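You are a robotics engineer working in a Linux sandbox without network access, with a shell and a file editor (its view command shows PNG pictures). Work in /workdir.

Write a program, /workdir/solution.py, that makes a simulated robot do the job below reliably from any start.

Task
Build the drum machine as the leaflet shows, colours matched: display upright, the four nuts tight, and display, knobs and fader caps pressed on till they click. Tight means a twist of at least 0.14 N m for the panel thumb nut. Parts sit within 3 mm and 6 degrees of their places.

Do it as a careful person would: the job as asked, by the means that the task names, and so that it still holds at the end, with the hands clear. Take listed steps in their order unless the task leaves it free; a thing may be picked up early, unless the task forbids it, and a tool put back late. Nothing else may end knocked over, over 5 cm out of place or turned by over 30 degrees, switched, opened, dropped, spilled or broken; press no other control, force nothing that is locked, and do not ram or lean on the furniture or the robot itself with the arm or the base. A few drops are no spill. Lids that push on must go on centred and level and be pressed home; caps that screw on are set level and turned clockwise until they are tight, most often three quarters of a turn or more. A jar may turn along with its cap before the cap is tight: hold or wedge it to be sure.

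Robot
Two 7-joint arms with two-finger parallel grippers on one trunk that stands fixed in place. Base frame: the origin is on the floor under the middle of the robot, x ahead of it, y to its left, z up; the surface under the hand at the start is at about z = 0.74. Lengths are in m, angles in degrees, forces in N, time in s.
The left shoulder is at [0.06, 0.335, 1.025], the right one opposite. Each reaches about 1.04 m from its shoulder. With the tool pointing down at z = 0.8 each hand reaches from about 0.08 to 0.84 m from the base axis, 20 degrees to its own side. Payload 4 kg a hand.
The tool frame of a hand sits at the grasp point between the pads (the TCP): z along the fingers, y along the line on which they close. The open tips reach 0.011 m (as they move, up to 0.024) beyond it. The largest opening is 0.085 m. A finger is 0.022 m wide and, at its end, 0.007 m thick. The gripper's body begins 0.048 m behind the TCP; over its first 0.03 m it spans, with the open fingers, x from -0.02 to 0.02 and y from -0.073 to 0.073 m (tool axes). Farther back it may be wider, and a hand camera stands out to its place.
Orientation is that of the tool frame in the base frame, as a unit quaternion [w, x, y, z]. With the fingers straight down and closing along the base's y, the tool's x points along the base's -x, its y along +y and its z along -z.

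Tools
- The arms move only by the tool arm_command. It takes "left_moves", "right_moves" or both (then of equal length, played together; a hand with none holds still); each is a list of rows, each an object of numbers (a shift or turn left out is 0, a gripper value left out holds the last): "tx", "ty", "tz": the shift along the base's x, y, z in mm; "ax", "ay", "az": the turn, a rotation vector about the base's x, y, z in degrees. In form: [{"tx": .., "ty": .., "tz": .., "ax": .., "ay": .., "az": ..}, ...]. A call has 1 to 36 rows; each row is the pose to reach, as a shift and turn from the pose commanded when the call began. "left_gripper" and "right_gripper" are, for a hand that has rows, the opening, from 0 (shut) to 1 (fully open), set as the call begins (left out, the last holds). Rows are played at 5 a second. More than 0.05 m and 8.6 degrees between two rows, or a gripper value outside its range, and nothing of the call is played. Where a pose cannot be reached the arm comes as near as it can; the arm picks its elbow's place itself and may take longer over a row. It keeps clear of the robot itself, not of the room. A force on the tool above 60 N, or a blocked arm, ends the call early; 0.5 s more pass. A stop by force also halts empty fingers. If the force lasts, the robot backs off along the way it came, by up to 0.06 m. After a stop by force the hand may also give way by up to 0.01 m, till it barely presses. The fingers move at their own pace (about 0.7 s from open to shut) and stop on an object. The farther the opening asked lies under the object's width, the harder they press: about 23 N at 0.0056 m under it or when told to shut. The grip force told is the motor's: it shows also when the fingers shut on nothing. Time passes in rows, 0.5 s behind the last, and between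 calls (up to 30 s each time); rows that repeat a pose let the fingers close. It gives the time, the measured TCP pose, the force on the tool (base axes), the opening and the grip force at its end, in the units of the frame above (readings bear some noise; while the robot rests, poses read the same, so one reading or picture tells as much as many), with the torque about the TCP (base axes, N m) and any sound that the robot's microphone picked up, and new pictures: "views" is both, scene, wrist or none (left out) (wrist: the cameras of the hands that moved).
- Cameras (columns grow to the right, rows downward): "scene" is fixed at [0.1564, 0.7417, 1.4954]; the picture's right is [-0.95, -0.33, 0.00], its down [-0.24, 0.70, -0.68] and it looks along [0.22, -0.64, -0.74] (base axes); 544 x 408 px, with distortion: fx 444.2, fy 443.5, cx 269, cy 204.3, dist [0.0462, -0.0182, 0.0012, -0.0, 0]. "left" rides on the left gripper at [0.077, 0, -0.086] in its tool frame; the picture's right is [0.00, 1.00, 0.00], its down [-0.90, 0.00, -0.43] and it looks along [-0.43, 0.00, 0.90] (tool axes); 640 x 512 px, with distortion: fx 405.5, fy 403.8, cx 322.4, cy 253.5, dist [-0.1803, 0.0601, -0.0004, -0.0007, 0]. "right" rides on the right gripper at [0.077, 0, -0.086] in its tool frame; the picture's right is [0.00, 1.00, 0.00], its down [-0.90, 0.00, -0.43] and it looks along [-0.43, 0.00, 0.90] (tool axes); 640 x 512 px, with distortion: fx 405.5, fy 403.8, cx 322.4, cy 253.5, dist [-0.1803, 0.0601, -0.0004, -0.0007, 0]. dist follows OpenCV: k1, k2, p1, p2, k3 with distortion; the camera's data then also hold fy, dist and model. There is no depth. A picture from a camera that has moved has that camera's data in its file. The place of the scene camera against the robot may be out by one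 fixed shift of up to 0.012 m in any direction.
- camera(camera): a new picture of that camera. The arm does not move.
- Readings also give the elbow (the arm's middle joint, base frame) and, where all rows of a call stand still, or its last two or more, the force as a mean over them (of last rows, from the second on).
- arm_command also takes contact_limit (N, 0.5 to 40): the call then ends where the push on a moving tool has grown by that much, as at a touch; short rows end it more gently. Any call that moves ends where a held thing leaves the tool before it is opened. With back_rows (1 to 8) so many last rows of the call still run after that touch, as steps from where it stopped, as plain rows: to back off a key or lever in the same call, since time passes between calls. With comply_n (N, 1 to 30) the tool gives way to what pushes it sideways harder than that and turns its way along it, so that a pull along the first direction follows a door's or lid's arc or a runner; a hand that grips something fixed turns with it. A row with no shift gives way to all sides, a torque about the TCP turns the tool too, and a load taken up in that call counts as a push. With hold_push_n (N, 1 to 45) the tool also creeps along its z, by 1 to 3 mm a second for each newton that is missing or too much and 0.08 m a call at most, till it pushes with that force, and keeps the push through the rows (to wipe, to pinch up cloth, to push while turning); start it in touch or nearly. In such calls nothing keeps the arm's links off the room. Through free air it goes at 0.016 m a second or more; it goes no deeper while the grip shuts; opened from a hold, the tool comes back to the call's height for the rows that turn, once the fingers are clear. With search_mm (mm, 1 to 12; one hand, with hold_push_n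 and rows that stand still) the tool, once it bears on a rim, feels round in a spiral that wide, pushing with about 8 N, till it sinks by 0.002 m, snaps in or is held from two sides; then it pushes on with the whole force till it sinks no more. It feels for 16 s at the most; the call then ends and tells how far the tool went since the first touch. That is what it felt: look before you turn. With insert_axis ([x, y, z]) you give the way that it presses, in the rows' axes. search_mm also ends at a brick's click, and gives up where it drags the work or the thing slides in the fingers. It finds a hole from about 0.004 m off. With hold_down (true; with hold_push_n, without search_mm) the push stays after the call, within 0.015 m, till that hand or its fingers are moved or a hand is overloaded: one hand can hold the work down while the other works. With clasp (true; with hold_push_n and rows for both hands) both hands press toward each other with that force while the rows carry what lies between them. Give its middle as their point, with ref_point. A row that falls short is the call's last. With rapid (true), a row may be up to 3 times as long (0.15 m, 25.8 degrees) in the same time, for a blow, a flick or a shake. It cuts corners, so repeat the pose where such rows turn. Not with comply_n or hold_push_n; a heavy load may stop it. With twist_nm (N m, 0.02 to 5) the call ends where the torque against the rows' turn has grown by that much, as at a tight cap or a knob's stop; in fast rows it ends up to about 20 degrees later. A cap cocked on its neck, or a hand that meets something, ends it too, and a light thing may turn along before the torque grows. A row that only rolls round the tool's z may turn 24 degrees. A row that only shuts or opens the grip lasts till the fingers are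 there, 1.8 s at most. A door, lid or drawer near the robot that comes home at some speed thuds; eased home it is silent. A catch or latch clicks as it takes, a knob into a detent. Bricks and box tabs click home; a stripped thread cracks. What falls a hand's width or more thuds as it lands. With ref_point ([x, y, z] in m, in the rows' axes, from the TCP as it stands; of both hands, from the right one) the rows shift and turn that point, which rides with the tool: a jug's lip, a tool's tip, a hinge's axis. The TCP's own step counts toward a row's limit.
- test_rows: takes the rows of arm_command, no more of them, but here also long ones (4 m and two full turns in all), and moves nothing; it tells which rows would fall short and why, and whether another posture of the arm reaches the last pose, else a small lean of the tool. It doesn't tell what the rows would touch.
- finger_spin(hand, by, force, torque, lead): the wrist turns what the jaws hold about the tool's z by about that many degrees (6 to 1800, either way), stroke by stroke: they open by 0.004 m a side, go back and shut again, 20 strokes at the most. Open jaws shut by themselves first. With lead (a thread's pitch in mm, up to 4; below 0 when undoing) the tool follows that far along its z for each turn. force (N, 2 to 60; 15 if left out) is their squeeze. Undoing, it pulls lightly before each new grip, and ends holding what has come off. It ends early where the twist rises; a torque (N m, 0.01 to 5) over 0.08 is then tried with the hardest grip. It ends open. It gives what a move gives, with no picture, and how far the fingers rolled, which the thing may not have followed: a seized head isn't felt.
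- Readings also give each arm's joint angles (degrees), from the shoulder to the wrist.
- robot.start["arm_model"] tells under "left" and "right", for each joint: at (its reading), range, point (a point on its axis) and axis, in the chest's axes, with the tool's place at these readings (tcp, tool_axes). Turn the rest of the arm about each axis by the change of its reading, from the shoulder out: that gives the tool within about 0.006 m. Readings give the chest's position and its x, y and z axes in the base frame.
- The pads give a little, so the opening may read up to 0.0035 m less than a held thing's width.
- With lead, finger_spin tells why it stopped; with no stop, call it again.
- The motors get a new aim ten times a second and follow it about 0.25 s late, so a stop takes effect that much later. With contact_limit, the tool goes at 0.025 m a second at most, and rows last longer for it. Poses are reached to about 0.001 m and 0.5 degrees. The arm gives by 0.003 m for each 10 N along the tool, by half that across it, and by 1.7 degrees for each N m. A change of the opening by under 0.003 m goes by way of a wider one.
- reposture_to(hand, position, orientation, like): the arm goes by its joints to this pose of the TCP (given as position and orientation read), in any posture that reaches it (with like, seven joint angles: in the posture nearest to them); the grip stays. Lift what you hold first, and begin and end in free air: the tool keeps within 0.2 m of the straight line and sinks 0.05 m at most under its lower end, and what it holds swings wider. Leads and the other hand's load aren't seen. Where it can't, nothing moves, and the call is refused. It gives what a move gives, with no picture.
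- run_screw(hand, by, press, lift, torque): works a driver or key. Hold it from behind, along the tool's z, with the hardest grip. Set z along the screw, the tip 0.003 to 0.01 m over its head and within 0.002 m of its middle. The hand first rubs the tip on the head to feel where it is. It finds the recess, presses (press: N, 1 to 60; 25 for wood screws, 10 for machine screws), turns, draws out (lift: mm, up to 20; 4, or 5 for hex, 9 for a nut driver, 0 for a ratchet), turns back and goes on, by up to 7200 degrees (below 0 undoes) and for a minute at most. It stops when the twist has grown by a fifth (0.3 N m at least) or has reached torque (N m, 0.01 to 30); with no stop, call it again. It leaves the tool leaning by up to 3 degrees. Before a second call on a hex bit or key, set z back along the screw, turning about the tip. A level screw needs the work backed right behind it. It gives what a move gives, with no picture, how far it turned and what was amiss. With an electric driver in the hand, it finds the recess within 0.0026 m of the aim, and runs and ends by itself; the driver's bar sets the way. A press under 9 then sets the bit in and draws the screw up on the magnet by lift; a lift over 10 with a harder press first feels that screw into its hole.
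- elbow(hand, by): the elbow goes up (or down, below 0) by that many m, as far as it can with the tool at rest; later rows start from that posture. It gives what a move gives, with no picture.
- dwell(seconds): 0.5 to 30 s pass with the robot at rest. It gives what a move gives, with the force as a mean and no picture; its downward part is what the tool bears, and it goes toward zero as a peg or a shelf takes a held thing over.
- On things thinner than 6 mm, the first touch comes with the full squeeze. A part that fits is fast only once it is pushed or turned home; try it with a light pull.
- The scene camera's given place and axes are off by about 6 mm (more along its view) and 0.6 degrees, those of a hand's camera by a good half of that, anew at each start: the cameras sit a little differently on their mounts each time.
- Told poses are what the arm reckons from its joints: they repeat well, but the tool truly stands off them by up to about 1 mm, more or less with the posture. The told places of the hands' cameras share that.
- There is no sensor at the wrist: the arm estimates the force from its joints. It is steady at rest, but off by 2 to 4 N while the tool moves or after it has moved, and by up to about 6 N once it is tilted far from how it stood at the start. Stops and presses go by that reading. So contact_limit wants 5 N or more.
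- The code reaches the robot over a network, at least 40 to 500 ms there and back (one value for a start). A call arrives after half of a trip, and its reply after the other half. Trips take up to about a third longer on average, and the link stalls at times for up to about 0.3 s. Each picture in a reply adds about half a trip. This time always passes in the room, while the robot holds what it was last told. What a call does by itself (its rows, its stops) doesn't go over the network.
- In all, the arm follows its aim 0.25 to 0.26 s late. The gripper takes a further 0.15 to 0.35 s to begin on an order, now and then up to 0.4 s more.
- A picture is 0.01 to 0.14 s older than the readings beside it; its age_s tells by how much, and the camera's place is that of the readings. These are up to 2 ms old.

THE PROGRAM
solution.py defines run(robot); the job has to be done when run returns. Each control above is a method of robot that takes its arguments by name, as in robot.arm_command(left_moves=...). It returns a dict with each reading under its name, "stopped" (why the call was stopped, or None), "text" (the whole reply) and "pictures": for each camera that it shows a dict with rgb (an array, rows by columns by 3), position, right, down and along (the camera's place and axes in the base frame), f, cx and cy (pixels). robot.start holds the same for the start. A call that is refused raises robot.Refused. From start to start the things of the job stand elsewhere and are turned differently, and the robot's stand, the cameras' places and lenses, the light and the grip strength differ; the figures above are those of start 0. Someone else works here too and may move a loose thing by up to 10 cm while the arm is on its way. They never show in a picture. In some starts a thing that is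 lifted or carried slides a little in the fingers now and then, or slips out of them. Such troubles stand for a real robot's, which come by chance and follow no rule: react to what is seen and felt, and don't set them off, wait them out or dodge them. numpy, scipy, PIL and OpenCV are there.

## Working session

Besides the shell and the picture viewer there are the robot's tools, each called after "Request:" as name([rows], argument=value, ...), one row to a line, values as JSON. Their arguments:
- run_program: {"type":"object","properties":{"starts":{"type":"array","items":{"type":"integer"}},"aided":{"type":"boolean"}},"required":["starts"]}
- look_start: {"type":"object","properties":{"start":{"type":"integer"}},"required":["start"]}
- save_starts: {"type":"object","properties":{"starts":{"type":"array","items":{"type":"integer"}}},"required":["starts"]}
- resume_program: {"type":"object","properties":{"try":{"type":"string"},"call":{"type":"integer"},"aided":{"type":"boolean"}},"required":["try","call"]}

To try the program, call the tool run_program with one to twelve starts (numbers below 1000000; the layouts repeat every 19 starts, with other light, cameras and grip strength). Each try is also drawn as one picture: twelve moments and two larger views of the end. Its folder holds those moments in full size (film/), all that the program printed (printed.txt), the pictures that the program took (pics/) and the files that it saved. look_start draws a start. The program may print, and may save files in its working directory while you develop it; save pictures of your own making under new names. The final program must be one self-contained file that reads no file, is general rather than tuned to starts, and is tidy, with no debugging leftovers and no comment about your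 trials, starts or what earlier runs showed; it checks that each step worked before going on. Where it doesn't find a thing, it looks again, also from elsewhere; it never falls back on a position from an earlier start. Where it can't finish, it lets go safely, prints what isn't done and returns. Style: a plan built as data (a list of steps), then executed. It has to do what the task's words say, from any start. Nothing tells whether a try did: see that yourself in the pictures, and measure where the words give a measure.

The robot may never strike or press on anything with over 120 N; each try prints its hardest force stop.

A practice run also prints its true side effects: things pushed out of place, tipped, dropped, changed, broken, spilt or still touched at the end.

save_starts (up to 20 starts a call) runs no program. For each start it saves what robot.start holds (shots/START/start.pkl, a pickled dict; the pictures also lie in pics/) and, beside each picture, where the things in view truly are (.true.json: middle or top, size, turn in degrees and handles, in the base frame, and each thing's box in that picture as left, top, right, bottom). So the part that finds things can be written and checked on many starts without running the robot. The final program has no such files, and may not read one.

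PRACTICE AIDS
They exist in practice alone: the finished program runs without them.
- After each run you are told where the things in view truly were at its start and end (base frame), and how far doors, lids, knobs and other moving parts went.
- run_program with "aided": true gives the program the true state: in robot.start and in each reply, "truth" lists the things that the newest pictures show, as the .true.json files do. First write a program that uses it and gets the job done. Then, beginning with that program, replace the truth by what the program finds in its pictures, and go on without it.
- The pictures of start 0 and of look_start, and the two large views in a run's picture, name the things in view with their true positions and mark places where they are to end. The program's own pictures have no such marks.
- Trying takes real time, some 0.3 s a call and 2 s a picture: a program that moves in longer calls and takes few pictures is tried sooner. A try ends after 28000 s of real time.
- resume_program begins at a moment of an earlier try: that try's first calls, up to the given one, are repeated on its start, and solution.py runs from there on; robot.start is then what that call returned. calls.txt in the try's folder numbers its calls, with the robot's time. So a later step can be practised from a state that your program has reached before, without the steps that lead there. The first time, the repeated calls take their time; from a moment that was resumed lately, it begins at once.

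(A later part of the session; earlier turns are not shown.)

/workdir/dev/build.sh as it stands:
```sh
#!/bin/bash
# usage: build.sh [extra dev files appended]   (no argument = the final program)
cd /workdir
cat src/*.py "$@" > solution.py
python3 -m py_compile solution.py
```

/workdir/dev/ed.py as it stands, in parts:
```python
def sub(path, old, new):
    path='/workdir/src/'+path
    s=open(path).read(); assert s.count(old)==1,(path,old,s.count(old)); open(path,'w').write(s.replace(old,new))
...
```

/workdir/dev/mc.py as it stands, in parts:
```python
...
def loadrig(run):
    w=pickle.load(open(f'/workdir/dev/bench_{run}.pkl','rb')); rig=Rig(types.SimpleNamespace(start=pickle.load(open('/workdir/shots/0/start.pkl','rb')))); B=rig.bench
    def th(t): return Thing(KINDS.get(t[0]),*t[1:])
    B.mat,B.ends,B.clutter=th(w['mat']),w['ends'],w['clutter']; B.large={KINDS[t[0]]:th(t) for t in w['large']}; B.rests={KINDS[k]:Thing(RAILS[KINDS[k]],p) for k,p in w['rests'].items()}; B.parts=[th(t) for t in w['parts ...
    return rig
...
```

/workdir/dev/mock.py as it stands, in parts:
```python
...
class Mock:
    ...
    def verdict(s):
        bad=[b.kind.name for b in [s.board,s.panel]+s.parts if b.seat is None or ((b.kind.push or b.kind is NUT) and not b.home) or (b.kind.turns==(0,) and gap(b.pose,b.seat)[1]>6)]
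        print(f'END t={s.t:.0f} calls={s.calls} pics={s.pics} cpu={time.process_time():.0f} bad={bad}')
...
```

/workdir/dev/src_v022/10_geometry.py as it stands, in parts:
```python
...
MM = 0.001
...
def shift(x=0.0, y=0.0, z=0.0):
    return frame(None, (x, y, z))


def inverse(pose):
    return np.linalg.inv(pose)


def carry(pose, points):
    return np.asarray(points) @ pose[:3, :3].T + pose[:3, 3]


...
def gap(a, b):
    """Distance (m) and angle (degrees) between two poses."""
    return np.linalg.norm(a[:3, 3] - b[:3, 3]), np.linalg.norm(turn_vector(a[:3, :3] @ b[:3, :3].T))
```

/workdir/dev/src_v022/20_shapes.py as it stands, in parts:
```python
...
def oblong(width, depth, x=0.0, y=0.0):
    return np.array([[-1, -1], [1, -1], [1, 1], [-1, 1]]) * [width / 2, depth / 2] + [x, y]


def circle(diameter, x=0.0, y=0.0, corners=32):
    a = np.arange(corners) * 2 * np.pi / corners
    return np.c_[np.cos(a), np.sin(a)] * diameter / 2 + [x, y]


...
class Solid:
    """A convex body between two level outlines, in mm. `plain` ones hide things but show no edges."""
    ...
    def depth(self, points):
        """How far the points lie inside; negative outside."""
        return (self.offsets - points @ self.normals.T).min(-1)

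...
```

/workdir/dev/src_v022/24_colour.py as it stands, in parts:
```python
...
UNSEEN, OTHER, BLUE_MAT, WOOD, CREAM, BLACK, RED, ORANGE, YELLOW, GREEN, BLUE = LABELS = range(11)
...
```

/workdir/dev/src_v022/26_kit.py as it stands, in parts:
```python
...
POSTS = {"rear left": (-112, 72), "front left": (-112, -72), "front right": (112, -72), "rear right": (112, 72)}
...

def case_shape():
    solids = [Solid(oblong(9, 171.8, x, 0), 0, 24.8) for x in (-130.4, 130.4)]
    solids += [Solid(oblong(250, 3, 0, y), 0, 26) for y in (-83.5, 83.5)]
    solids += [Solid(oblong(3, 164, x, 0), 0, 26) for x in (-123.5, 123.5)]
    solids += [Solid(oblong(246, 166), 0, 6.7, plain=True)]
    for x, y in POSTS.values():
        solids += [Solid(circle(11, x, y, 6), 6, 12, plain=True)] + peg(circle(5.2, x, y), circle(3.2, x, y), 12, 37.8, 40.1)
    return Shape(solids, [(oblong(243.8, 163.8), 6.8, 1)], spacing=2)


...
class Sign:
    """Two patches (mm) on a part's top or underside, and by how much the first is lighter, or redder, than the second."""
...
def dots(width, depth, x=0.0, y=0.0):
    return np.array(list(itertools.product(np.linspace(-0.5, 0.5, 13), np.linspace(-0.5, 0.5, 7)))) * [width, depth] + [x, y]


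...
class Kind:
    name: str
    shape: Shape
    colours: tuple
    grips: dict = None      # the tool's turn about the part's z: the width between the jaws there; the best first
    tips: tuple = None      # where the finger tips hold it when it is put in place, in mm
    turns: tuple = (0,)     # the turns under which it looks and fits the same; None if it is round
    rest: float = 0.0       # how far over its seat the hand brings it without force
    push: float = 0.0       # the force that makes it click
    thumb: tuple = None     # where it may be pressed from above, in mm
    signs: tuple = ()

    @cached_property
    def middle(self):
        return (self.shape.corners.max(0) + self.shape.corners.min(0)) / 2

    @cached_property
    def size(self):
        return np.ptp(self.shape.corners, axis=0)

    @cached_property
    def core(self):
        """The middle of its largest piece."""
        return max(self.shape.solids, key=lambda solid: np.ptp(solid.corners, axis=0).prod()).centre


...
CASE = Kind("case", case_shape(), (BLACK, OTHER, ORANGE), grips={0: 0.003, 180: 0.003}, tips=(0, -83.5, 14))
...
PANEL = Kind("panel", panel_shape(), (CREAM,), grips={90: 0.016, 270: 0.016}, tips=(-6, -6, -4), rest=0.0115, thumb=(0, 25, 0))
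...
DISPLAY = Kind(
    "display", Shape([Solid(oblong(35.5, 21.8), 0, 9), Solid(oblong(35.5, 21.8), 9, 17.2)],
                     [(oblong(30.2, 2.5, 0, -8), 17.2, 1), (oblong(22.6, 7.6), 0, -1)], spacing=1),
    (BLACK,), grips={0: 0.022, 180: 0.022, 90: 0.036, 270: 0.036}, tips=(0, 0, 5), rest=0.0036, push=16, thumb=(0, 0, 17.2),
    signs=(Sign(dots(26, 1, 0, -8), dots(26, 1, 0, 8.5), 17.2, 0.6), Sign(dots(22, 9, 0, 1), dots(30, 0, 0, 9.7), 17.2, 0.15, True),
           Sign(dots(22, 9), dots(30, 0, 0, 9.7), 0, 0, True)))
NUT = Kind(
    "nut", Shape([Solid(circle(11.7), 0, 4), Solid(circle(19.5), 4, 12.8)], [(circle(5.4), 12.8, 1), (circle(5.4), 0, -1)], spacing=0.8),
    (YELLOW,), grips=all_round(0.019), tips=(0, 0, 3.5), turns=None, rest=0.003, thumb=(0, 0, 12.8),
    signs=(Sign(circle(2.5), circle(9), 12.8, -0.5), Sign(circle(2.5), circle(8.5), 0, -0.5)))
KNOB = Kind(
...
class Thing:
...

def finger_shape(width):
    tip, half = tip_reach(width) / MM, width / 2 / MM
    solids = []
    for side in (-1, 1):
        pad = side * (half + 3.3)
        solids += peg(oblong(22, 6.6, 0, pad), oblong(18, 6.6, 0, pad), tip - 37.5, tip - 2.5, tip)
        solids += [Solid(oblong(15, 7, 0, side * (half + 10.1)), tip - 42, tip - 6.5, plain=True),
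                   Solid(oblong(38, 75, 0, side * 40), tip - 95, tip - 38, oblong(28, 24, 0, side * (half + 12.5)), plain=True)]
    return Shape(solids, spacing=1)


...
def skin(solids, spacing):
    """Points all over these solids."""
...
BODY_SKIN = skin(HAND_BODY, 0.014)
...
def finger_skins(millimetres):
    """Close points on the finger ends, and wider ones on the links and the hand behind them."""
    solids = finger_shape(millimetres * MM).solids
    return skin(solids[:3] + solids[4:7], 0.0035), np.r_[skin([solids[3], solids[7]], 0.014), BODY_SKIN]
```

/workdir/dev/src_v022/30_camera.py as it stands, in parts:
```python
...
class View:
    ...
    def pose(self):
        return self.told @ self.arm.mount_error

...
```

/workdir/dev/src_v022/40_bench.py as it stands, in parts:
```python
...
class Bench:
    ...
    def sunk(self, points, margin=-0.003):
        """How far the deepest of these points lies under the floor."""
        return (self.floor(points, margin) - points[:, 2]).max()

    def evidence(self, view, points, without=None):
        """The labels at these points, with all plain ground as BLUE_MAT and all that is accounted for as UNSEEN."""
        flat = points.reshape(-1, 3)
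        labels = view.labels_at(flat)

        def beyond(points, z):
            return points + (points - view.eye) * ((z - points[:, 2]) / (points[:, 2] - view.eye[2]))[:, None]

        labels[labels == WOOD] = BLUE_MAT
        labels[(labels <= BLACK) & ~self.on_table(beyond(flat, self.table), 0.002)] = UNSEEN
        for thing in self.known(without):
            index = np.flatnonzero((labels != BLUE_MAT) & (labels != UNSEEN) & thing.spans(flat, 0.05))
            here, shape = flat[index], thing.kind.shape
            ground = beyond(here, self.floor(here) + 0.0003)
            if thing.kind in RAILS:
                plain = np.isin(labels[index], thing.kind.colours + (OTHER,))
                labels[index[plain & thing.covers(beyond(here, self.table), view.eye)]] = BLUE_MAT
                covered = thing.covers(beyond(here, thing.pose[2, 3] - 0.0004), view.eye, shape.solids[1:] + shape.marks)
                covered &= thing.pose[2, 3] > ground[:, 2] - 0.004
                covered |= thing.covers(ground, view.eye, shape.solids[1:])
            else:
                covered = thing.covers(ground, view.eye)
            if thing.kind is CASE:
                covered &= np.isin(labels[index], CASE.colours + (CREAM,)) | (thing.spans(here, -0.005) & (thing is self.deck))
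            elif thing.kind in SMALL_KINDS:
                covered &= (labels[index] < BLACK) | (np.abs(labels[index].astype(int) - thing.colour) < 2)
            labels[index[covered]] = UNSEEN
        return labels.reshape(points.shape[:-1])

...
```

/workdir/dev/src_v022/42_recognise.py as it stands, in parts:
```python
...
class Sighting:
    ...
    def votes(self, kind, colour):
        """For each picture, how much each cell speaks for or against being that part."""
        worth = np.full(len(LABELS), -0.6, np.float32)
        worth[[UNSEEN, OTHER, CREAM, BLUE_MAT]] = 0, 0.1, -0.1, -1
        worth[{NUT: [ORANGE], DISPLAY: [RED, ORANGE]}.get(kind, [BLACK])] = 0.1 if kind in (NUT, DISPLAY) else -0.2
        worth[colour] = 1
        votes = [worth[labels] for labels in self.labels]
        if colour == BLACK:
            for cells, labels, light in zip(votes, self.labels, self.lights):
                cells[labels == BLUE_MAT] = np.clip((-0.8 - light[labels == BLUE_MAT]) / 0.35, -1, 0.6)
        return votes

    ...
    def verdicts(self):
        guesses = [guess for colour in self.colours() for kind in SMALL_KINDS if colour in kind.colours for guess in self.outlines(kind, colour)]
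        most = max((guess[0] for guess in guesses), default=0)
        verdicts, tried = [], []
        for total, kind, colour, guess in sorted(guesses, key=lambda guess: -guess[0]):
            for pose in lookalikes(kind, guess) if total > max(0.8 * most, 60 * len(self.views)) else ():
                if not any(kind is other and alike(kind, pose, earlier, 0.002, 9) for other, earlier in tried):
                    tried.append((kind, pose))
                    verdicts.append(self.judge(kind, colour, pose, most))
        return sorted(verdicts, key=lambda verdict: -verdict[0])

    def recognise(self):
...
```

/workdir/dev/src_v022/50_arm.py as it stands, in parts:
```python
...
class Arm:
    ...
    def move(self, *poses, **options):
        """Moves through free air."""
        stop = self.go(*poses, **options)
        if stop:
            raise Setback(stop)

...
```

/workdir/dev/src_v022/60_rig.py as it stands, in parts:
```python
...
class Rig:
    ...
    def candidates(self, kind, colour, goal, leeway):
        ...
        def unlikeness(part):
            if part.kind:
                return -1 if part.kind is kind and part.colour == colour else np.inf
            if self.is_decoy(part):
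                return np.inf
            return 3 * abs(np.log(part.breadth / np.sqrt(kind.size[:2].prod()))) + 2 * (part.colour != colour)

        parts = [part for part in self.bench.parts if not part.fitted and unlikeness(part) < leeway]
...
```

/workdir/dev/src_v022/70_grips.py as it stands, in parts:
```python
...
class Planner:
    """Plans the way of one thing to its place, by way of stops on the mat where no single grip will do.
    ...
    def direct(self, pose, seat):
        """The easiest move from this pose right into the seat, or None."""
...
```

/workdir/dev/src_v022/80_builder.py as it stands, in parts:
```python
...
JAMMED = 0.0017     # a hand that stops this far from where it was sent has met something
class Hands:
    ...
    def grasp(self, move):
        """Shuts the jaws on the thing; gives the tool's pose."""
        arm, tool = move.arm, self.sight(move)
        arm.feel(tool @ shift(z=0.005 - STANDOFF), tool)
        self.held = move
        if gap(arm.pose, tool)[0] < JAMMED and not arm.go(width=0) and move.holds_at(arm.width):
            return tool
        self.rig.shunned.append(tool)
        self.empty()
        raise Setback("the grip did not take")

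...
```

View /workdir/view/a.png

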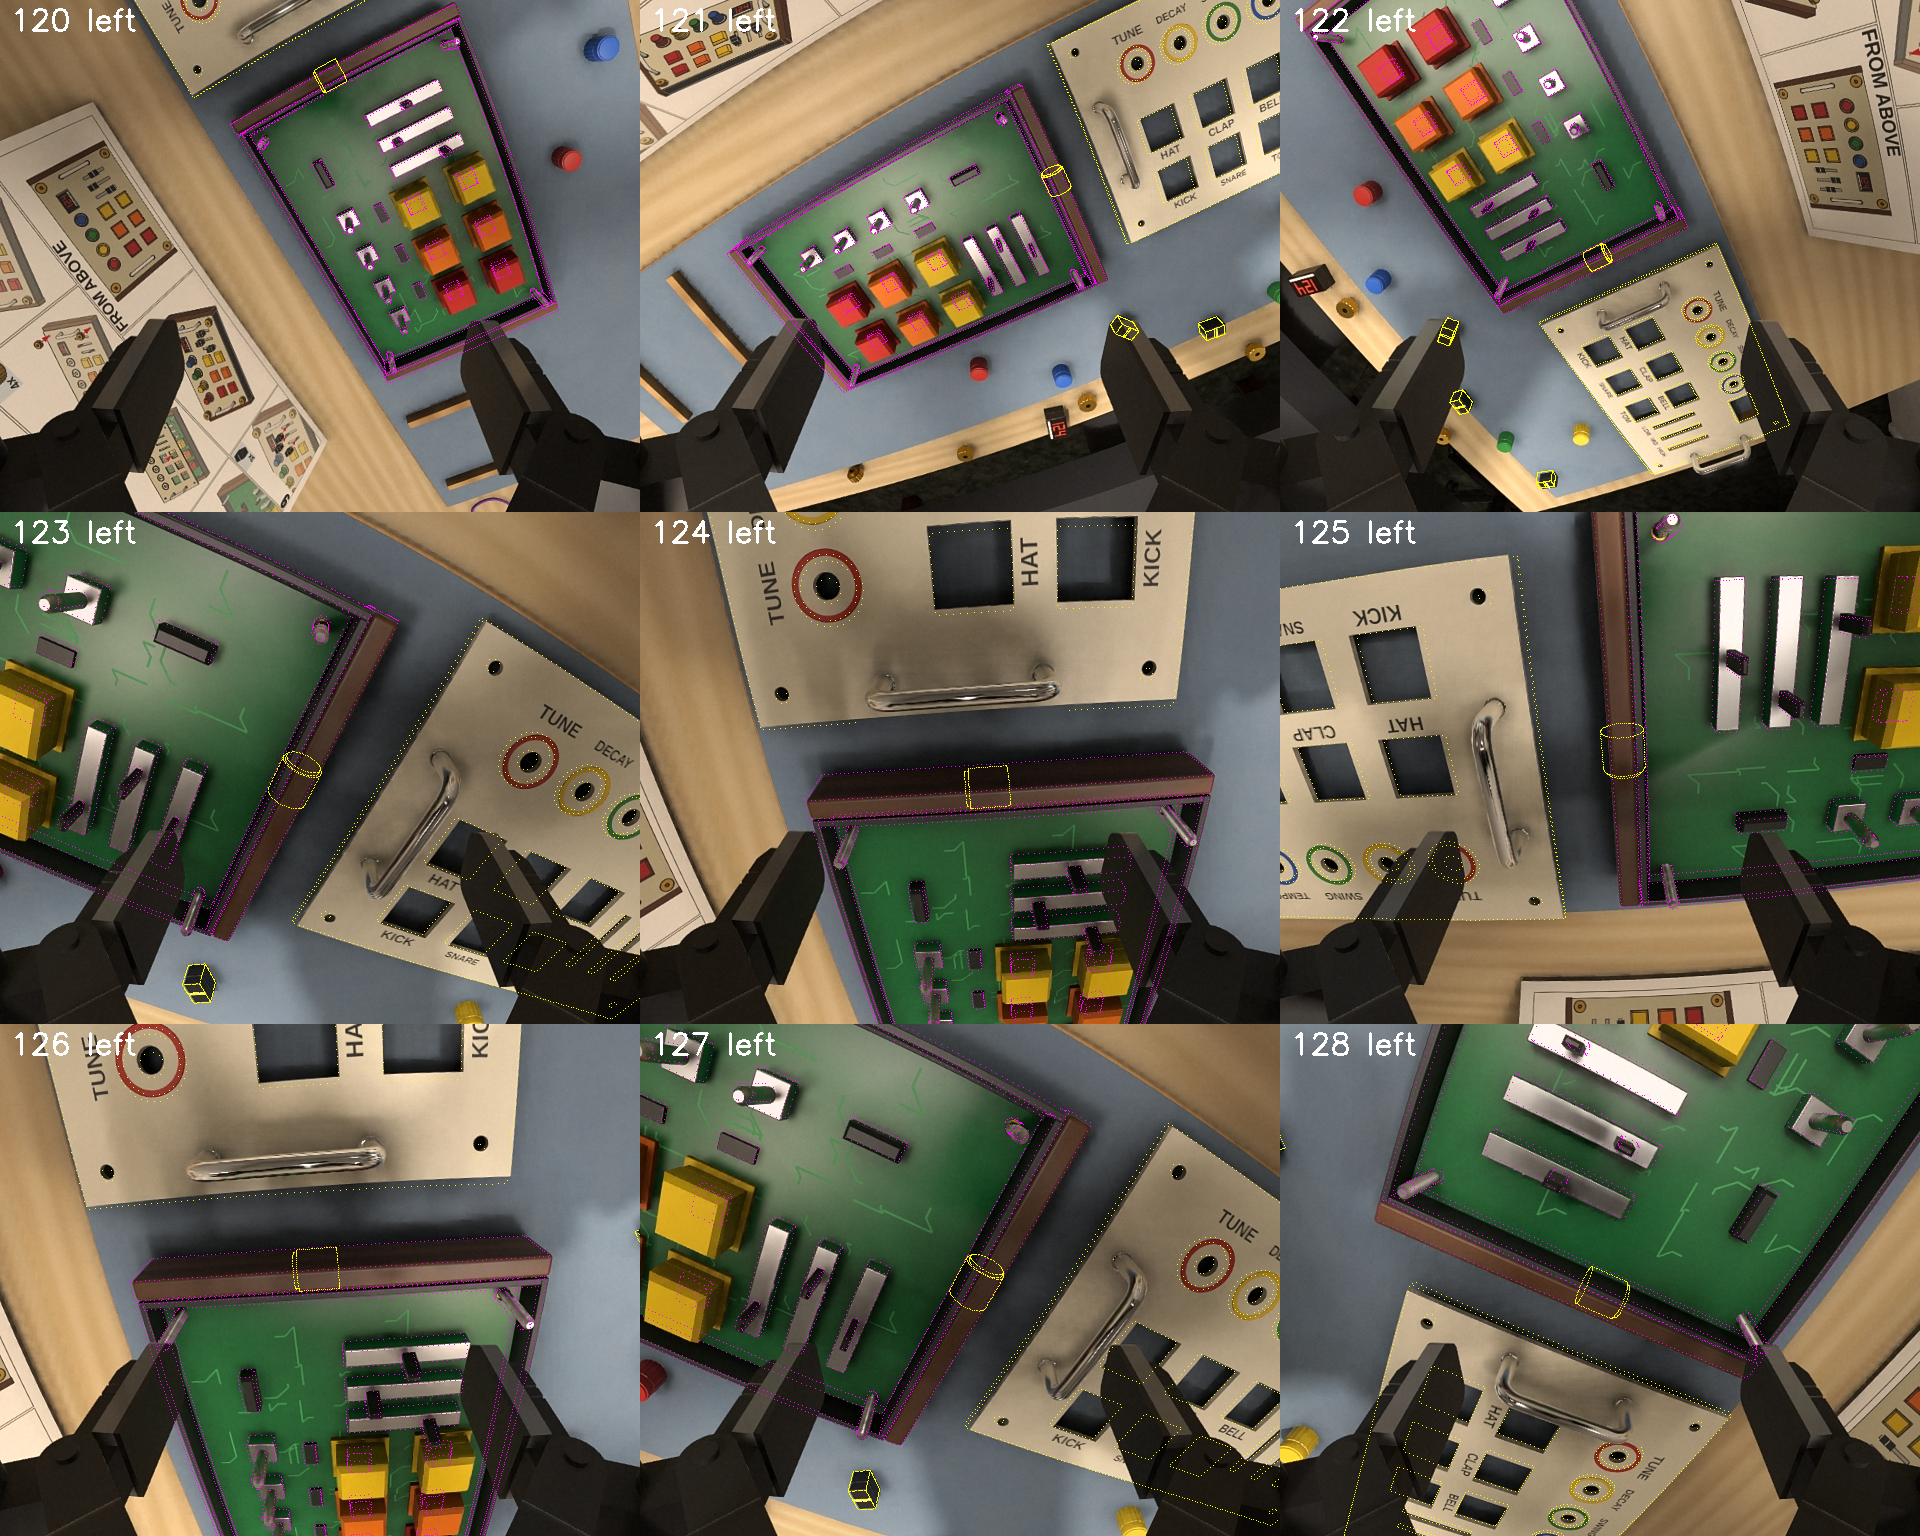

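```bash
cd /workdir/dev; cat ed.py; python3 - <<'E'
from ed import *
sub('26_kit','''    signs: tuple = ()

    @cached_property
    def middle''','''    signs: tuple = ()
    accents: tuple = ()     # other colours that parts of it show

    @cached_property
    def middle''')
sub('26_kit','''           Sign(dots(22, 9), dots(30, 0, 0, 9.7), 0, 0, True)))''','''           Sign(dots(22, 9), dots(30, 0, 0, 9.7), 0, 0, True)), accents=(RED, ORANGE))''')
sub('26_kit','''Sign(circle(2.5), circle(8.5), 0, -0.5)))''','''Sign(circle(2.5), circle(8.5), 0, -0.5)), accents=(ORANGE,))''')
sub('42_recognise','''        worth[{NUT: [ORANGE], DISPLAY: [RED, ORANGE]}.get(kind, [BLACK])] = 0.1 if kind in (NUT, DISPLAY) else -0.2
''','''        worth[list(kind.accents or [BLACK])] = 0.1 if kind.accents else -0.2
''')
sub('60_rig','''            return 3 * abs(np.log(part.breadth / np.sqrt(kind.size[:2].prod()))) + 2 * (part.colour != colour)
''','''            off_colour = 0 if part.colour == colour else 0.5 if part.colour in kind.accents else 2
            return 3 * abs(np.log(part.breadth / np.sqrt(kind.size[:2].prod()))) + off_colour
''')
sub('40_bench','''    def evidence(self''','''    def buries(self, point):
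        """Whether this point lies in a wall of the case or in the floor, where the middle of no part can be."""
        inside = carry(inverse(self.large[CASE].pose), point)
        return self.sunk(point[None]) > -0.001 or max(wall.depth(inside) for wall in CASE_WALLS) > -0.003

    def evidence(self''')
sub('26_kit','''def case_shape():
    solids = [Solid(oblong(9, 171.8, x, 0), 0, 24.8) for x in (-130.4, 130.4)]
    solids += [Solid(oblong(250, 3, 0, y), 0, 26) for y in (-83.5, 83.5)]
    solids += [Solid(oblong(3, 164, x, 0), 0, 26) for x in (-123.5, 123.5)]
    solids += [Solid(oblong(246, 166), 0, 6.7, plain=True)]
''','''CASE_WALLS = ([Solid(oblong(9, 171.8, x, 0), 0, 24.8) for x in (-130.4, 130.4)] +
              [Solid(oblong(250, 3, 0, y), 0, 26) for y in (-83.5, 83.5)] +
              [Solid(oblong(3, 164, x, 0), 0, 26) for x in (-123.5, 123.5)])


def case_shape():
    solids = CASE_WALLS + [Solid(oblong(246, 166), 0, 6.7, plain=True)]
''')
sub('42_recognise','''        return sorted(verdicts, key=lambda verdict: -verdict[0])
''','''        return sorted((verdict for verdict in verdicts if not self.bench.buries(verdict[2].place)), key=lambda verdict: -verdict[0])
''')
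sub('26_kit','''    """Close points on the finger ends, and wider ones on the links and the hand behind them."""
    solids = finger_shape(millimetres * MM).solids
    return skin(solids[:3] + solids[4:7], 0.0035), np.r_[skin([solids[3], solids[7]], 0.014), BODY_SKIN]''','''    """Close points on the finger ends, taken as square, and wider ones on the links and the hand behind them."""
    solids = finger_shape(millimetres * MM, end=22).solids
    return skin(solids[:3] + solids[4:7], 0.0035), np.r_[skin([solids[3], solids[7]], 0.014), BODY_SKIN]''')
sub('26_kit','def finger_shape(width):','def finger_shape(width, end=18):')
sub('26_kit','oblong(18, 6.6, 0, pad)','oblong(end, 6.6, 0, pad)')
sub('80_builder','''        if gap(arm.pose, tool)[0] < JAMMED and not''','''        if gap(arm.pose, tool)[0] < JAMMED * (1 if move.seating else 2.2) and not''')
E
cat mc2.py; cat mk.sh
```

```text
def sub(path, old, new):
    path='/workdir/src/'+path
    s=open(path).read(); assert s.count(old)==1,(path,old,s.count(old)); open(path,'w').write(s.replace(old,new))
def between(path, a, b, new):
    path='/workdir/src/'+path
    s=open(path).read(); assert s.count(a)==1,(a,s.count(a)); i=s.index(a); j=s.index(b,i) if b else len(s); open(path,'w').write(s[:i]+new+s[j:])
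from mc import *
rng=np.random.default_rng(int(sys.argv[2])); run=sys.argv[1]
rig=loadrig(run); B=rig.bench; deck=B.deck
seats={PAD:(BOARD,(16,-50,0)),DISPLAY:(BOARD,(*HEADER,0)),NUT:(PANEL,(112,-72,0)),KNOB:(PANEL,(*SHAFTS[GREEN],0)),CAP:(PANEL,(*LEVERS['middle'],0))}
for p in B.parts:
    if p.fitted and p.kind is PAD:
        p.pose=min((B.large[BOARD].pose@shift(x*MM,y*MM) for x,y in STEMS),key=lambda P:gap(P,p.pose)[0])
B.parts=[p for p in B.parts if p.fitted]
others=[types.SimpleNamespace(pose=t.pose,solids=t.kind.shape.solids) for t in [B.mat,*B.rests.values(),*B.known()]]
for n in range(int(sys.argv[3])):
    kind=rng.choice([PAD,PAD,DISPLAY] if deck.kind is BOARD else [NUT,KNOB,CAP])
    where=n%3
    at=carry(deck.pose,np.r_[rng.uniform(-1,1,2)*[.12,.08],0]) if where==0 else carry(deck.pose,np.r_[rng.uniform(-1,1,2)*[.16,.13],0]) if where==1 else np.r_[rng.uniform(.29,.6),rng.uniform(-.45,.45),0]
    b=Body(kind,kind.colours[0],frame(Rotation.random(random_state=rng).as_matrix() if n%2 else turn(rng.normal(size=3),rng.uniform(0,40))@turn(Z,rng.uniform(0,360)),(*at[:2],.85))); topple(b,others,rng)
    t=Thing(kind,squared_up(kind,b.pose),kind.colours[0]); B.parts.append(t); base,s=seats[kind]
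    out=chain(rig,t,B.large[base].pose@shift(*np.array(s)*MM)); B.parts.remove(t)
    print('ok  ' if 'seat' in out[-1] else 'FAIL',len(out),kind.name,np.round(carry(inverse(deck.pose),t.place)*1e3).astype(int).tolist(),f't{tilt(t.pose):.0f}',ps(t.pose),out,flush=True)
#!/bin/bash
# mk.sh "seed opts" "seed opts" : run mocks two at a time, show the notable lines
cd /workdir; printf '%s\n' "$@" | xargs -P2 -I{} sh -c 'timeout 1500 python3 -u dev/mock.py {} > "view/m_{}.txt" 2>&1'
for a in "$@"; do echo "== $a"; grep -v '^\[' "view/m_$a.txt" | grep -v reposture | cut -c1-150 | tail -${N:-25}; echo "repostures $(grep -c reposture "view/m_$a.txt")"; doneTraceback (most recent call last):
  File "<stdin>", line 2, in <module>
  File "/workdir/dev/ed.py", line 3, in sub
    s=open(path).read(); assert s.count(old)==1,(path,old,s.count(old)); open(path,'w').write(s.replace(old,new))
      ~~~~^^^^^^
FileNotFoundError: [Errno 2] No such file or directory: '/workdir/src/26_kit'
```

```bash
cd /workdir/dev; sed -i "s#path='/workdir/src/'+path\$#path='/workdir/src/'+path.removesuffix('.py')+'.py'#" ed.py; python3 - <<'E'
from ed import *
sub('26_kit','''    signs: tuple = ()

    @cached_property
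    def middle''','''    signs: tuple = ()
    accents: tuple = ()     # other colours that parts of it show

    @cached_property
    def middle''')
sub('26_kit','''           Sign(dots(22, 9), dots(30, 0, 0, 9.7), 0, 0, True)))''','''           Sign(dots(22, 9), dots(30, 0, 0, 9.7), 0, 0, True)), accents=(RED, ORANGE))''')
sub('26_kit','''Sign(circle(2.5), circle(8.5), 0, -0.5)))''','''Sign(circle(2.5), circle(8.5), 0, -0.5)), accents=(ORANGE,))''')
sub('42_recognise','''        worth[{NUT: [ORANGE], DISPLAY: [RED, ORANGE]}.get(kind, [BLACK])] = 0.1 if kind in (NUT, DISPLAY) else -0.2
''','''        worth[list(kind.accents or [BLACK])] = 0.1 if kind.accents else -0.2
''')
sub('60_rig','''            return 3 * abs(np.log(part.breadth / np.sqrt(kind.size[:2].prod()))) + 2 * (part.colour != colour)
''','''            off_colour = 0 if part.colour == colour else 0.5 if part.colour in kind.accents else 2
            return 3 * abs(np.log(part.breadth / np.sqrt(kind.size[:2].prod()))) + off_colour
''')
sub('40_bench','''    def evidence(self''','''    def buries(self, point):
        """Whether this point lies in a wall of the case or in the floor, where the middle of no part can be."""
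        inside = carry(inverse(self.large[CASE].pose), point)
        return self.sunk(point[None]) > -0.001 or max(wall.depth(inside) for wall in CASE_WALLS) > -0.003

    def evidence(self''')
sub('26_kit','''def case_shape():
    solids = [Solid(oblong(9, 171.8, x, 0), 0, 24.8) for x in (-130.4, 130.4)]
    solids += [Solid(oblong(250, 3, 0, y), 0, 26) for y in (-83.5, 83.5)]
    solids += [Solid(oblong(3, 164, x, 0), 0, 26) for x in (-123.5, 123.5)]
    solids += [Solid(oblong(246, 166), 0, 6.7, plain=True)]
''','''CASE_WALLS = ([Solid(oblong(9, 171.8, x, 0), 0, 24.8) for x in (-130.4, 130.4)] +
              [Solid(oblong(250, 3, 0, y), 0, 26) for y in (-83.5, 83.5)] +
              [Solid(oblong(3, 164, x, 0), 0, 26) for x in (-123.5, 123.5)])


def case_shape():
    solids = CASE_WALLS + [Solid(oblong(246, 166), 0, 6.7, plain=True)]
''')
sub('42_recognise','''        return sorted(verdicts, key=lambda verdict: -verdict[0])
''','''        return sorted((verdict for verdict in verdicts if not self.bench.buries(verdict[2].place)), key=lambda verdict: -verdict[0])
''')
sub('26_kit','''    """Close points on the finger ends, and wider ones on the links and the hand behind them."""
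    solids = finger_shape(millimetres * MM).solids
''','''    """Close points on the finger ends, taken as square, and wider ones on the links and the hand behind them."""
    solids = finger_shape(millimetres * MM, end=22).solids
''')
sub('26_kit','def finger_shape(width):','def finger_shape(width, end=18):')
sub('26_kit','oblong(18, 6.6, 0, pad)','oblong(end, 6.6, 0, pad)')
sub('80_builder','''        if gap(arm.pose, tool)[0] < JAMMED and not''','''        if gap(arm.pose, tool)[0] < JAMMED * (1 if move.seating else 2.2) and not''')
E
cat mc.py; grep -n "finger_s" mock.py
```

```text
"""planner Monte-Carlo"""
import sys; sys.path.insert(0,'/workdir/dev')
from mock import *
KINDS={k.name:k for k in SMALL_KINDS+(CASE,BOARD,PANEL,MAT)}
def ps(T): return f"{np.round(T[:3,3]*1000).astype(int).tolist()} t{tilt(T):.0f}"
def loadrig(run):
    w=pickle.load(open(f'/workdir/dev/bench_{run}.pkl','rb')); rig=Rig(types.SimpleNamespace(start=pickle.load(open('/workdir/shots/0/start.pkl','rb')))); B=rig.bench
    def th(t): return Thing(KINDS.get(t[0]),*t[1:])
    B.mat,B.ends,B.clutter=th(w['mat']),w['ends'],w['clutter']; B.large={KINDS[t[0]]:th(t) for t in w['large']}; B.rests={KINDS[k]:Thing(RAILS[KINDS[k]],p) for k,p in w['rests'].items()}; B.parts=[th(t) for t in w['parts']]; rig.parked={rig.arms[1]}
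    return rig
def chain(rig,thing,seat,verbose=True):
    out=[]; start=thing.pose
    for n in range(5):
        t=time.time(); m=Planner(rig,thing).next_move(seat); bold=''
        if m is None: m=Planner(rig,thing,bold=True).next_move(seat); bold='B'
        if m is None: out.append(f'NONE({time.time()-t:.1f}s)'); break
        out.append(f"{bold}{m.arm.name[0]} lean{lean_of(thing.pose@m.grip.pose):.0f}>"+('seat' if m.seating else f"{lean_of(m.goal@m.grip.pose):.0f} {ps(m.goal)}")+f"({time.time()-t:.1f}s)")
        if m.seating: break
        low=carry(m.goal,thing.kind.shape.corners)[:,2].min(); thing.pose=squared_up(thing.kind,shift(z=rig.bench.mat.pose[2,3]-low)@m.goal)
    thing.pose=start
    return out
if __name__=='__main__':
    for run,kind,base,at in (('020_start3',NUT,PANEL,(-112,-72,0)),('020_start8',PAD,BOARD,(16,-50,0)),('020_start10',NUT,PANEL,(112,72,0))):
        rig=loadrig(run); B=rig.bench
        for p in B.parts:
            if p.kind is kind and not p.fitted: print(run,ps(p.pose),chain(rig,p,B.large[base].pose@shift(*np.array(at)*MM)))
        print([(p.kind and p.kind.name,np.round(p.place*1e3).astype(int).tolist()) for p in B.parts if not p.fitted])
105:        fingers=Body(None,None,H.pose,[(x,(70,70,72) if i%4<2 else (20,20,22)) for i,x in enumerate(finger_shape(H.width).solids)])
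134:        pts=carry(pose,np.concatenate(finger_skins(round(H.width/MM)))); b=H.held
219:    def finger_spin(s,hand,by,force,torque,lead):
```

```bash
cd /workdir/dev; ./build.sh dev/trace.py; (timeout 280 python3 mc2.py 020_start10 5 40 > ../view/mc_a.txt 2>&1 &  timeout 280 python3 mc2.py 020_start8 6 40 > ../view/mc_b.txt 2>&1; wait); cut -c1-210 ../view/mc_a.txt ../view/mc_b.txt
```

```text
ok   2 fader cap [76, 2, 8] t0 [629, -82, 777] t0 ['l lean0>0 [500, -26, 749] t0(0.2s)', 'l lean0>seat(0.0s)']
ok   3 fader cap [50, -84, 10] t83 [534, -60, 786] t83 ['l lean7>0 [500, -25, 759] t90(0.4s)', 'l lean37>52 [500, -6, 753] t0(0.1s)', 'r lean0>seat(0.0s)']
ok   1 fader cap [-453, -200, -30] t0 [408, 440, 740] t0 ['l lean0>seat(0.0s)']
ok   3 fader cap [-78, -77, 8] t113 [549, 65, 789] t113 ['l lean8>15 [506, 6, 755] t90(0.5s)', 'l lean45>45 [500, 2, 752] t0(0.1s)', 'l lean0>seat(0.0s)']
ok   1 nut [96, -17, 7] t0 [610, -102, 777] t0 ['Bl lean0>seat(0.1s)']
ok   2 knob [-17, -294, -28] t90 [335, 8, 749] t90 ['l lean45>45 [500, 2, 753] t0(0.2s)', 'l lean0>seat(0.1s)']
ok   2 nut [30, -26, 9] t39 [603, -35, 781] t39 ['Bl lean16>22 [504, -54, 753] t0(0.3s)', 'Bl lean0>seat(0.1s)']
ok   3 knob [-148, -21, -20] t90 [603, 134, 758] t90 ['l lean0>0 [502, -7, 758] t90(1.1s)', 'r lean45>45 [500, 2, 753] t0(0.1s)', 'l lean0>seat(0.1s)']
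ok   1 nut [-74, -40, 12] t0 [581, 66, 783] t0 ['Bl lean0>seat(0.1s)']
ok   3 fader cap [113, 49, 6] t90 [683, -120, 783] t90 ['r lean0>0 [506, -34, 755] t90(0.3s)', 'l lean45>45 [500, -14, 752] t0(0.1s)', 'l lean0>seat(0.0s)']
ok   1 knob [-40, -29, 9] t0 [594, 33, 777] t0 ['l lean0>seat(0.1s)']
ok   2 fader cap [386, -92, -23] t90 [546, -388, 755] t90 ['r lean45>45 [508, -170, 752] t0(0.1s)', 'l lean0>seat(0.0s)']
ok   1 fader cap [44, -14, 8] t0 [611, -50, 777] t0 ['l lean0>seat(0.0s)']
ok   3 knob [91, 20, 9] t90 [649, -87, 786] t90 ['r lean0>0 [492, -39, 758] t90(0.7s)', 'l lean47>45 [500, -10, 753] t0(0.2s)', 'l lean0>seat(0.1s)']
ok   1 knob [131, -100, -19] t0 [528, -140, 749] t0 ['l lean0>seat(0.1s)']
ok   3 nut [-46, -35, 10] t156 [589, 41, 793] t156 ['Bl lean36>30 [498, -57, 759] t90(0.9s)', 'Bl lean47>45 [504, -54, 753] t0(0.1s)', 'Bl lean0>seat(0.1s)']
ok   2 knob [-8, -57, 12] t21 [566, -3, 780] t21 ['l lean13>7 [500, 2, 749] t0(0.3s)', 'l lean0>seat(0.1s)']
ok   2 nut [96, -169, -27] t90 [464, -106, 750] t90 ['Bl lean45>45 [504, -54, 750] t0(0.1s)', 'Bl lean0>seat(0.1s)']
ok   1 knob [3, 0, 15] t9 [623, -10, 783] t9 ['l lean9>seat(0.1s)']
ok   3 nut [92, -103, -22] t180 [524, -101, 762] t180 ['Bl lean45>45 [498, -57, 761] t90(0.3s)', 'Bl lean47>45 [504, -54, 753] t0(0.1s)', 'Bl lean0>seat(0.1s)']
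ok   1 nut [-229, -205, -31] t0 [411, 216, 740] t0 ['Bl lean0>seat(0.1s)']
ok   2 knob [-21, 45, 9] t90 [672, 24, 786] t90 ['l lean47>45 [500, 2, 753] t0(0.2s)', 'l lean0>seat(0.1s)']
ok   1 knob [-107, -17, 38] t0 [603, 101, 806] t0 ['l lean0>seat(0.1s)']
ok   1 knob [173, -295, -28] t0 [335, -189, 740] t0 ['l lean0>seat(0.1s)']
ok   2 fader cap [117, -52, 8] t0 [576, -125, 777] t0 ['l lean0>0 [500, -42, 749] t0(0.4s)', 'l lean0>seat(0.0s)']
ok   3 nut [-71, -28, 9] t161 [595, 64, 793] t161 ['Br lean33>37 [494, 25, 761] t90(0.6s)', 'Br lean47>45 [504, -54, 753] t0(0.2s)', 'Bl lean0>seat(0.1s)']
ok   1 nut [387, -67, -22] t0 [570, -395, 749] t0 ['Br lean0>seat(0.1s)']
ok   3 fader cap [23, -6, 16] t90 [612, -25, 793] t90 ['r lean0>0 [500, -17, 759] t90(0.3s)', 'l lean37>52 [500, -2, 753] t0(0.1s)', 'r lean0>seat(0.0s)']
ok   1 knob [-93, -52, 12] t27 [568, 82, 781] t27 ['l lean27>seat(0.0s)']
ok   3 knob [416, -171, -19] t177 [466, -428, 767] t177 ['r lean42>45 [513, -178, 762] t90(0.4s)', 'r lean45>45 [500, -58, 753] t0(0.2s)', 'l lean0>seat(0.1s)']
ok   1 nut [102, 54, 7] t0 [681, -106, 777] t0 ['Br lean0>seat(0.1s)']
ok   2 knob [124, -99, -20] t90 [538, -132, 758] t90 ['l lean45>45 [500, -46, 749] t0(0.2s)', 'l lean0>seat(0.1s)']
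ok   1 knob [248, -207, -28] t0 [425, -261, 740] t0 ['l lean0>seat(0.1s)']
ok   2 knob [11, -48, 15] t90 [585, -19, 792] t90 ['l lean45>45 [500, -6, 753] t0(0.2s)', 'l lean0>seat(0.1s)']
ok   1 fader cap [121, -73, 20] t0 [555, -129, 790] t0 ['l lean0>seat(0.0s)']
ok   4 fader cap [117, -173, -30] t180 [455, -128, 755] t180 ['l lean0>0 [500, -42, 764] t180(0.6s)', 'r lean45>45 [500, -21, 763] t90(0.3s)', 'l lean38>52 [500, -6, 753] t0(0.1s)', 'r lean0>seat(0.0s)']
ok   2 nut [-107, -60, 18] t27 [557, 100, 789] t27 ['Bl lean12>15 [512, 162, 749] t0(0.2s)', 'Bl lean0>seat(0.1s)']
ok   3 nut [122, -98, -22] t180 [530, -132, 762] t180 ['Bl lean45>45 [498, -57, 761] t90(0.3s)', 'Bl lean47>45 [504, -54, 753] t0(0.1s)', 'Bl lean0>seat(0.1s)']
ok   1 fader cap [-157, -218, -30] t0 [401, 144, 740] t0 ['l lean0>seat(0.0s)']
ok   3 nut [39, 85, 10] t101 [706, -37, 788] t101 ['Br lean4>15 [498, -57, 759] t90(0.4s)', 'Bl lean47>45 [504, -54, 753] t0(0.1s)', 'Bl lean0>seat(0.1s)']
ok   1 pad [-35, -24, 31] t0 [612, 90, 784] t0 ['l lean0>seat(0.1s)']
ok   2 pad [-19, -117, -4] t77 [715, 99, 757] t77 ['l lean32>45 [456, 50, 749] t0(0.2s)', 'l lean0>seat(0.0s)']
ok   1 pad [120, 252, -12] t0 [343, 256, 740] t0 ['l lean0>seat(0.0s)']
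ok   1 pad [-56, -63, 30] t36 [647, 62, 785] t36 ['l lean36>seat(0.0s)']
ok   1 pad [-19, -16, 31] t0 [605, 106, 784] t0 ['l lean0>seat(0.0s)']
ok   2 pad [-6, 177, 0] t100 [412, 117, 765] t100 ['l lean48>52 [408, 42, 749] t0(0.1s)', 'l lean0>seat(0.0s)']
ok   1 pad [127, 64, 28] t33 [527, 251, 782] t33 ['l lean33>seat(0.0s)']
ok   4 pad [94, -114, -8] t150 [703, 216, 764] t150 ['l lean15>15 [456, 70, 770] t180(0.2s)', 'r lean45>45 [415, 31, 765] t90(0.2s)', 'r lean45>45 [408, 6, 749] t0(0.1s)', 'l lean0>seat(0.0s)']
ok   2 display [-490, 60, -14] t0 [510, -361, 740] t0 ['r lean0>0 [436, -122, 749] t0(0.2s)', 'l lean0>seat(0.0s)']
ok   3 pad [-65, 67, 14] t100 [529, 59, 779] t100 ['r lean10>0 [435, 13, 765] t90(0.5s)', 'l lean45>45 [412, 6, 749] t0(0.1s)', 'l lean0>seat(0.0s)']
ok   1 pad [-91, 118, -4] t0 [468, 40, 749] t0 ['l lean0>seat(0.1s)']
ok   1 pad [256, 168, -4] t0 [432, 389, 749] t0 ['l lean0>seat(0.0s)']
ok   1 pad [50, 4, 17] t21 [591, 176, 770] t21 ['l lean21>seat(0.0s)']
ok   2 display [154, 121, 5] t79 [483, 288, 766] t79 ['r lean41>37 [424, 94, 752] t0(0.1s)', 'l lean0>seat(0.0s)']
ok   2 pad [-543, 165, -12] t0 [403, -410, 740] t0 ['r lean0>0 [408, -138, 749] t0(0.1s)', 'l lean0>seat(0.0s)']
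ok   3 display [-23, 65, 17] t90 [517, 100, 779] t90 ['Br lean35>15 [436, 27, 760] t90(1.1s)', 'l lean38>52 [412, 10, 753] t0(0.1s)', 'l lean0>seat(0.0s)']
ok   1 pad [-153, 108, -4] t0 [476, -22, 749] t0 ['l lean0>seat(0.0s)']
ok   2 display [-465, 88, -5] t90 [478, -328, 758] t90 ['r lean45>45 [428, -110, 752] t0(0.1s)', 'l lean0>seat(0.0s)']
ok   1 pad [5, 68, 14] t15 [524, 134, 766] t15 ['l lean15>seat(0.1s)']
ok   2 pad [-91, 127, 0] t100 [469, 39, 765] t100 ['r lean48>52 [420, 14, 749] t0(0.1s)', 'l lean0>seat(0.0s)']
ok   1 pad [-420, 259, -12] t0 [314, -283, 740] t0 ['l lean0>seat(0.0s)']
ok   1 pad [-16, -15, 31] t0 [604, 110, 784] t0 ['l lean0>seat(0.0s)']
ok   2 pad [-20, 71, 17] t31 [513, 110, 771] t31 ['l lean16>15 [440, 38, 749] t0(0.2s)', 'l lean0>seat(0.0s)']
ok   3 pad [247, 288, -9] t100 [322, 384, 756] t100 ['l lean5>15 [403, 121, 765] t90(0.5s)', 'l lean45>45 [408, 42, 749] t0(0.1s)', 'l lean0>seat(0.0s)']
ok   2 pad [8, -41, 18] t22 [633, 135, 771] t22 ['Bl lean0>0 [458, 49, 757] t22(1.0s)', 'l lean22>seat(0.1s)']
ok   3 display [-6, -71, 16] t158 [657, 118, 786] t158 ['l lean39>37 [456, 41, 760] t90(0.3s)', 'l lean37>52 [420, 18, 751] t0(0.1s)', 'l lean0>seat(0.0s)']
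ok   3 display [-54, 38, 22] t58 [547, 81, 781] t58 ['l lean27>22 [441, 22, 767] t90(0.5s)', 'l lean45>45 [416, 10, 753] t0(0.1s)', 'l lean0>seat(0.0s)']
ok   3 pad [-98, -64, 16] t88 [648, 36, 778] t88 ['l lean2>0 [457, 19, 765] t90(0.5s)', 'l lean45>45 [416, 2, 749] t0(0.2s)', 'l lean0>seat(0.0s)']
ok   2 display [104, -106, -7] t22 [696, 226, 748] t22 ['l lean8>15 [456, 74, 749] t0(0.1s)', 'l lean0>seat(0.0s)']
ok   2 display [-427, 229, -12] t90 [346, -282, 751] t90 ['r lean45>45 [408, -98, 752] t0(0.1s)', 'l lean0>seat(0.0s)']
ok   2 display [-3, -46, 21] t49 [635, 114, 778] t49 ['l lean20>30 [456, 50, 753] t0(0.1s)', 'l lean0>seat(0.0s)']
ok   4 pad [-81, -77, 20] t158 [660, 42, 793] t158 ['l lean15>7 [452, 14, 770] t180(0.3s)', 'l lean45>45 [421, 15, 765] t90(0.4s)', 'l lean45>45 [408, 2, 749] t0(0.1s)', 'l lean0>seat(0.0s)']
ok   1 pad [-313, 143, -4] t0 [435, -181, 749] t0 ['l lean0>seat(0.1s)']
ok   3 pad [36, -71, 19] t105 [661, 149, 785] t105 ['l lean23>22 [451, 45, 765] t90(0.5s)', 'l lean45>45 [420, 18, 749] t0(0.1s)', 'l lean0>seat(0.0s)']
ok   1 pad [25, -59, 18] t13 [647, 148, 771] t13 ['l lean13>seat(0.0s)']
ok   2 display [-260, 150, 4] t90 [422, -132, 767] t90 ['l lean45>45 [408, -42, 752] t0(0.1s)', 'l lean0>seat(0.0s)']
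ok   1 pad [-79, -56, 31] t0 [642, 45, 784] t0 ['l lean0>seat(0.0s)']
ok   3 pad [152, 62, -4] t180 [533, 280, 770] t180 ['l lean45>45 [439, 85, 765] t90(0.2s)', 'l lean45>45 [416, 30, 749] t0(0.1s)', 'l lean0>seat(0.0s)']
ok   2 pad [-501, 199, -12] t0 [371, -367, 740] t0 ['r lean0>0 [408, -122, 749] t0(0.1s)', 'l lean0>seat(0.0s)']
ok   3 pad [-50, -36, 29] t73 [614, 75, 789] t73 ['l lean22>22 [452, 36, 765] t90(0.5s)', 'l lean45>45 [416, 10, 749] t0(0.1s)', 'l lean0>seat(0.0s)']
```

```bash
cd /workdir/dev; cat > t_a.py <<'E'
from mc import *
import mock
rig=loadrig('020_start10'); B=rig.bench; P=B.large[PANEL].pose
for p in B.parts:
    if p.fitted: print(p.kind.name,np.round(carry(inverse(P),p.pose[:3,3])*1e3,1))
B.parts=[p for p in B.parts if p.fitted and p.kind is not NUT]
t=Thing(NUT,shift(.4,.1,.7487),YELLOW); B.parts.append(t)
for at in POSTS.values():
    seat=P@shift(at[0]*MM,at[1]*MM,0); pl=Planner(rig,t); m=pl.direct(t.pose,seat); print(at,m and (m.arm.name,round(m.cost,2),m.give))
E
python3 t_a.py; (N=14 ./mk.sh "0 v" "5 v many drop move")
```

```text
pad [-72.5  -6.6 -14.9]
pad [-28.5  -6.6 -14.9]
pad [ 13.5  -6.6 -14.5]
pad [-72.6 -50.6 -14.9]
pad [-28.6 -50.6 -14.9]
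pad [ 15.4 -50.7 -14.9]
display [ 68.5  45.3 -14.9]
nut [-112.   72.    0.]
nut [-112.  -72.    0.]
nut [112. -72.   0.]
(-112, 72) ('left', np.float64(0.03), Visit(cost=0.0, opening=0.027, roll=np.float64(138.0583417321572)))
(-112, -72) ('left', np.float64(0.05), Visit(cost=0.0, opening=0.027, roll=np.float64(158.27553663052498)))
(112, -72) ('left', np.float64(0.01), Visit(cost=0.0, opening=0.027, roll=np.float64(144.91877938230914)))
(112, 72) ('right', np.float64(0.98), Visit(cost=np.float64(0.5287855560115362), opening=0.027, roll=np.float64(157.95558301238628)))
== 0 v
The drum machine is built.
time 1624.3500000000372
END t=1624 calls=385 pics=161 cpu=118 bad=[]
repostures 0
== 5 v many drop move
   [2183] knob on board at [0.526 0.008 0.819]
   [2184] knob on board at [0.526 0.008 0.819]
** [2214] moved knob
fit the blue knob: the knob is not where it was
** [2247] drop knob at [ 0.345 -0.243  0.749] 0
fit the blue knob: what the hand held has slipped out
** [2315] moved fader cap
fit the middle fader cap: the fader cap is not where it was
fit the middle fader cap: the fader cap is not where it was
** [2338] drop fader cap at [ 0.412 -0.327  0.749] 0
fit the middle fader cap: what the hand held has slipped out
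The drum machine is built.
time 2413.9999999998995
END t=2414 calls=682 pics=374 cpu=254 bad=[]
repostures 0
```

```bash
cd /workdir; dev/build.sh dev/trace.py; rm -rf dev/src_v023; cp -r src dev/src_v023
```

```text
(no output)
```

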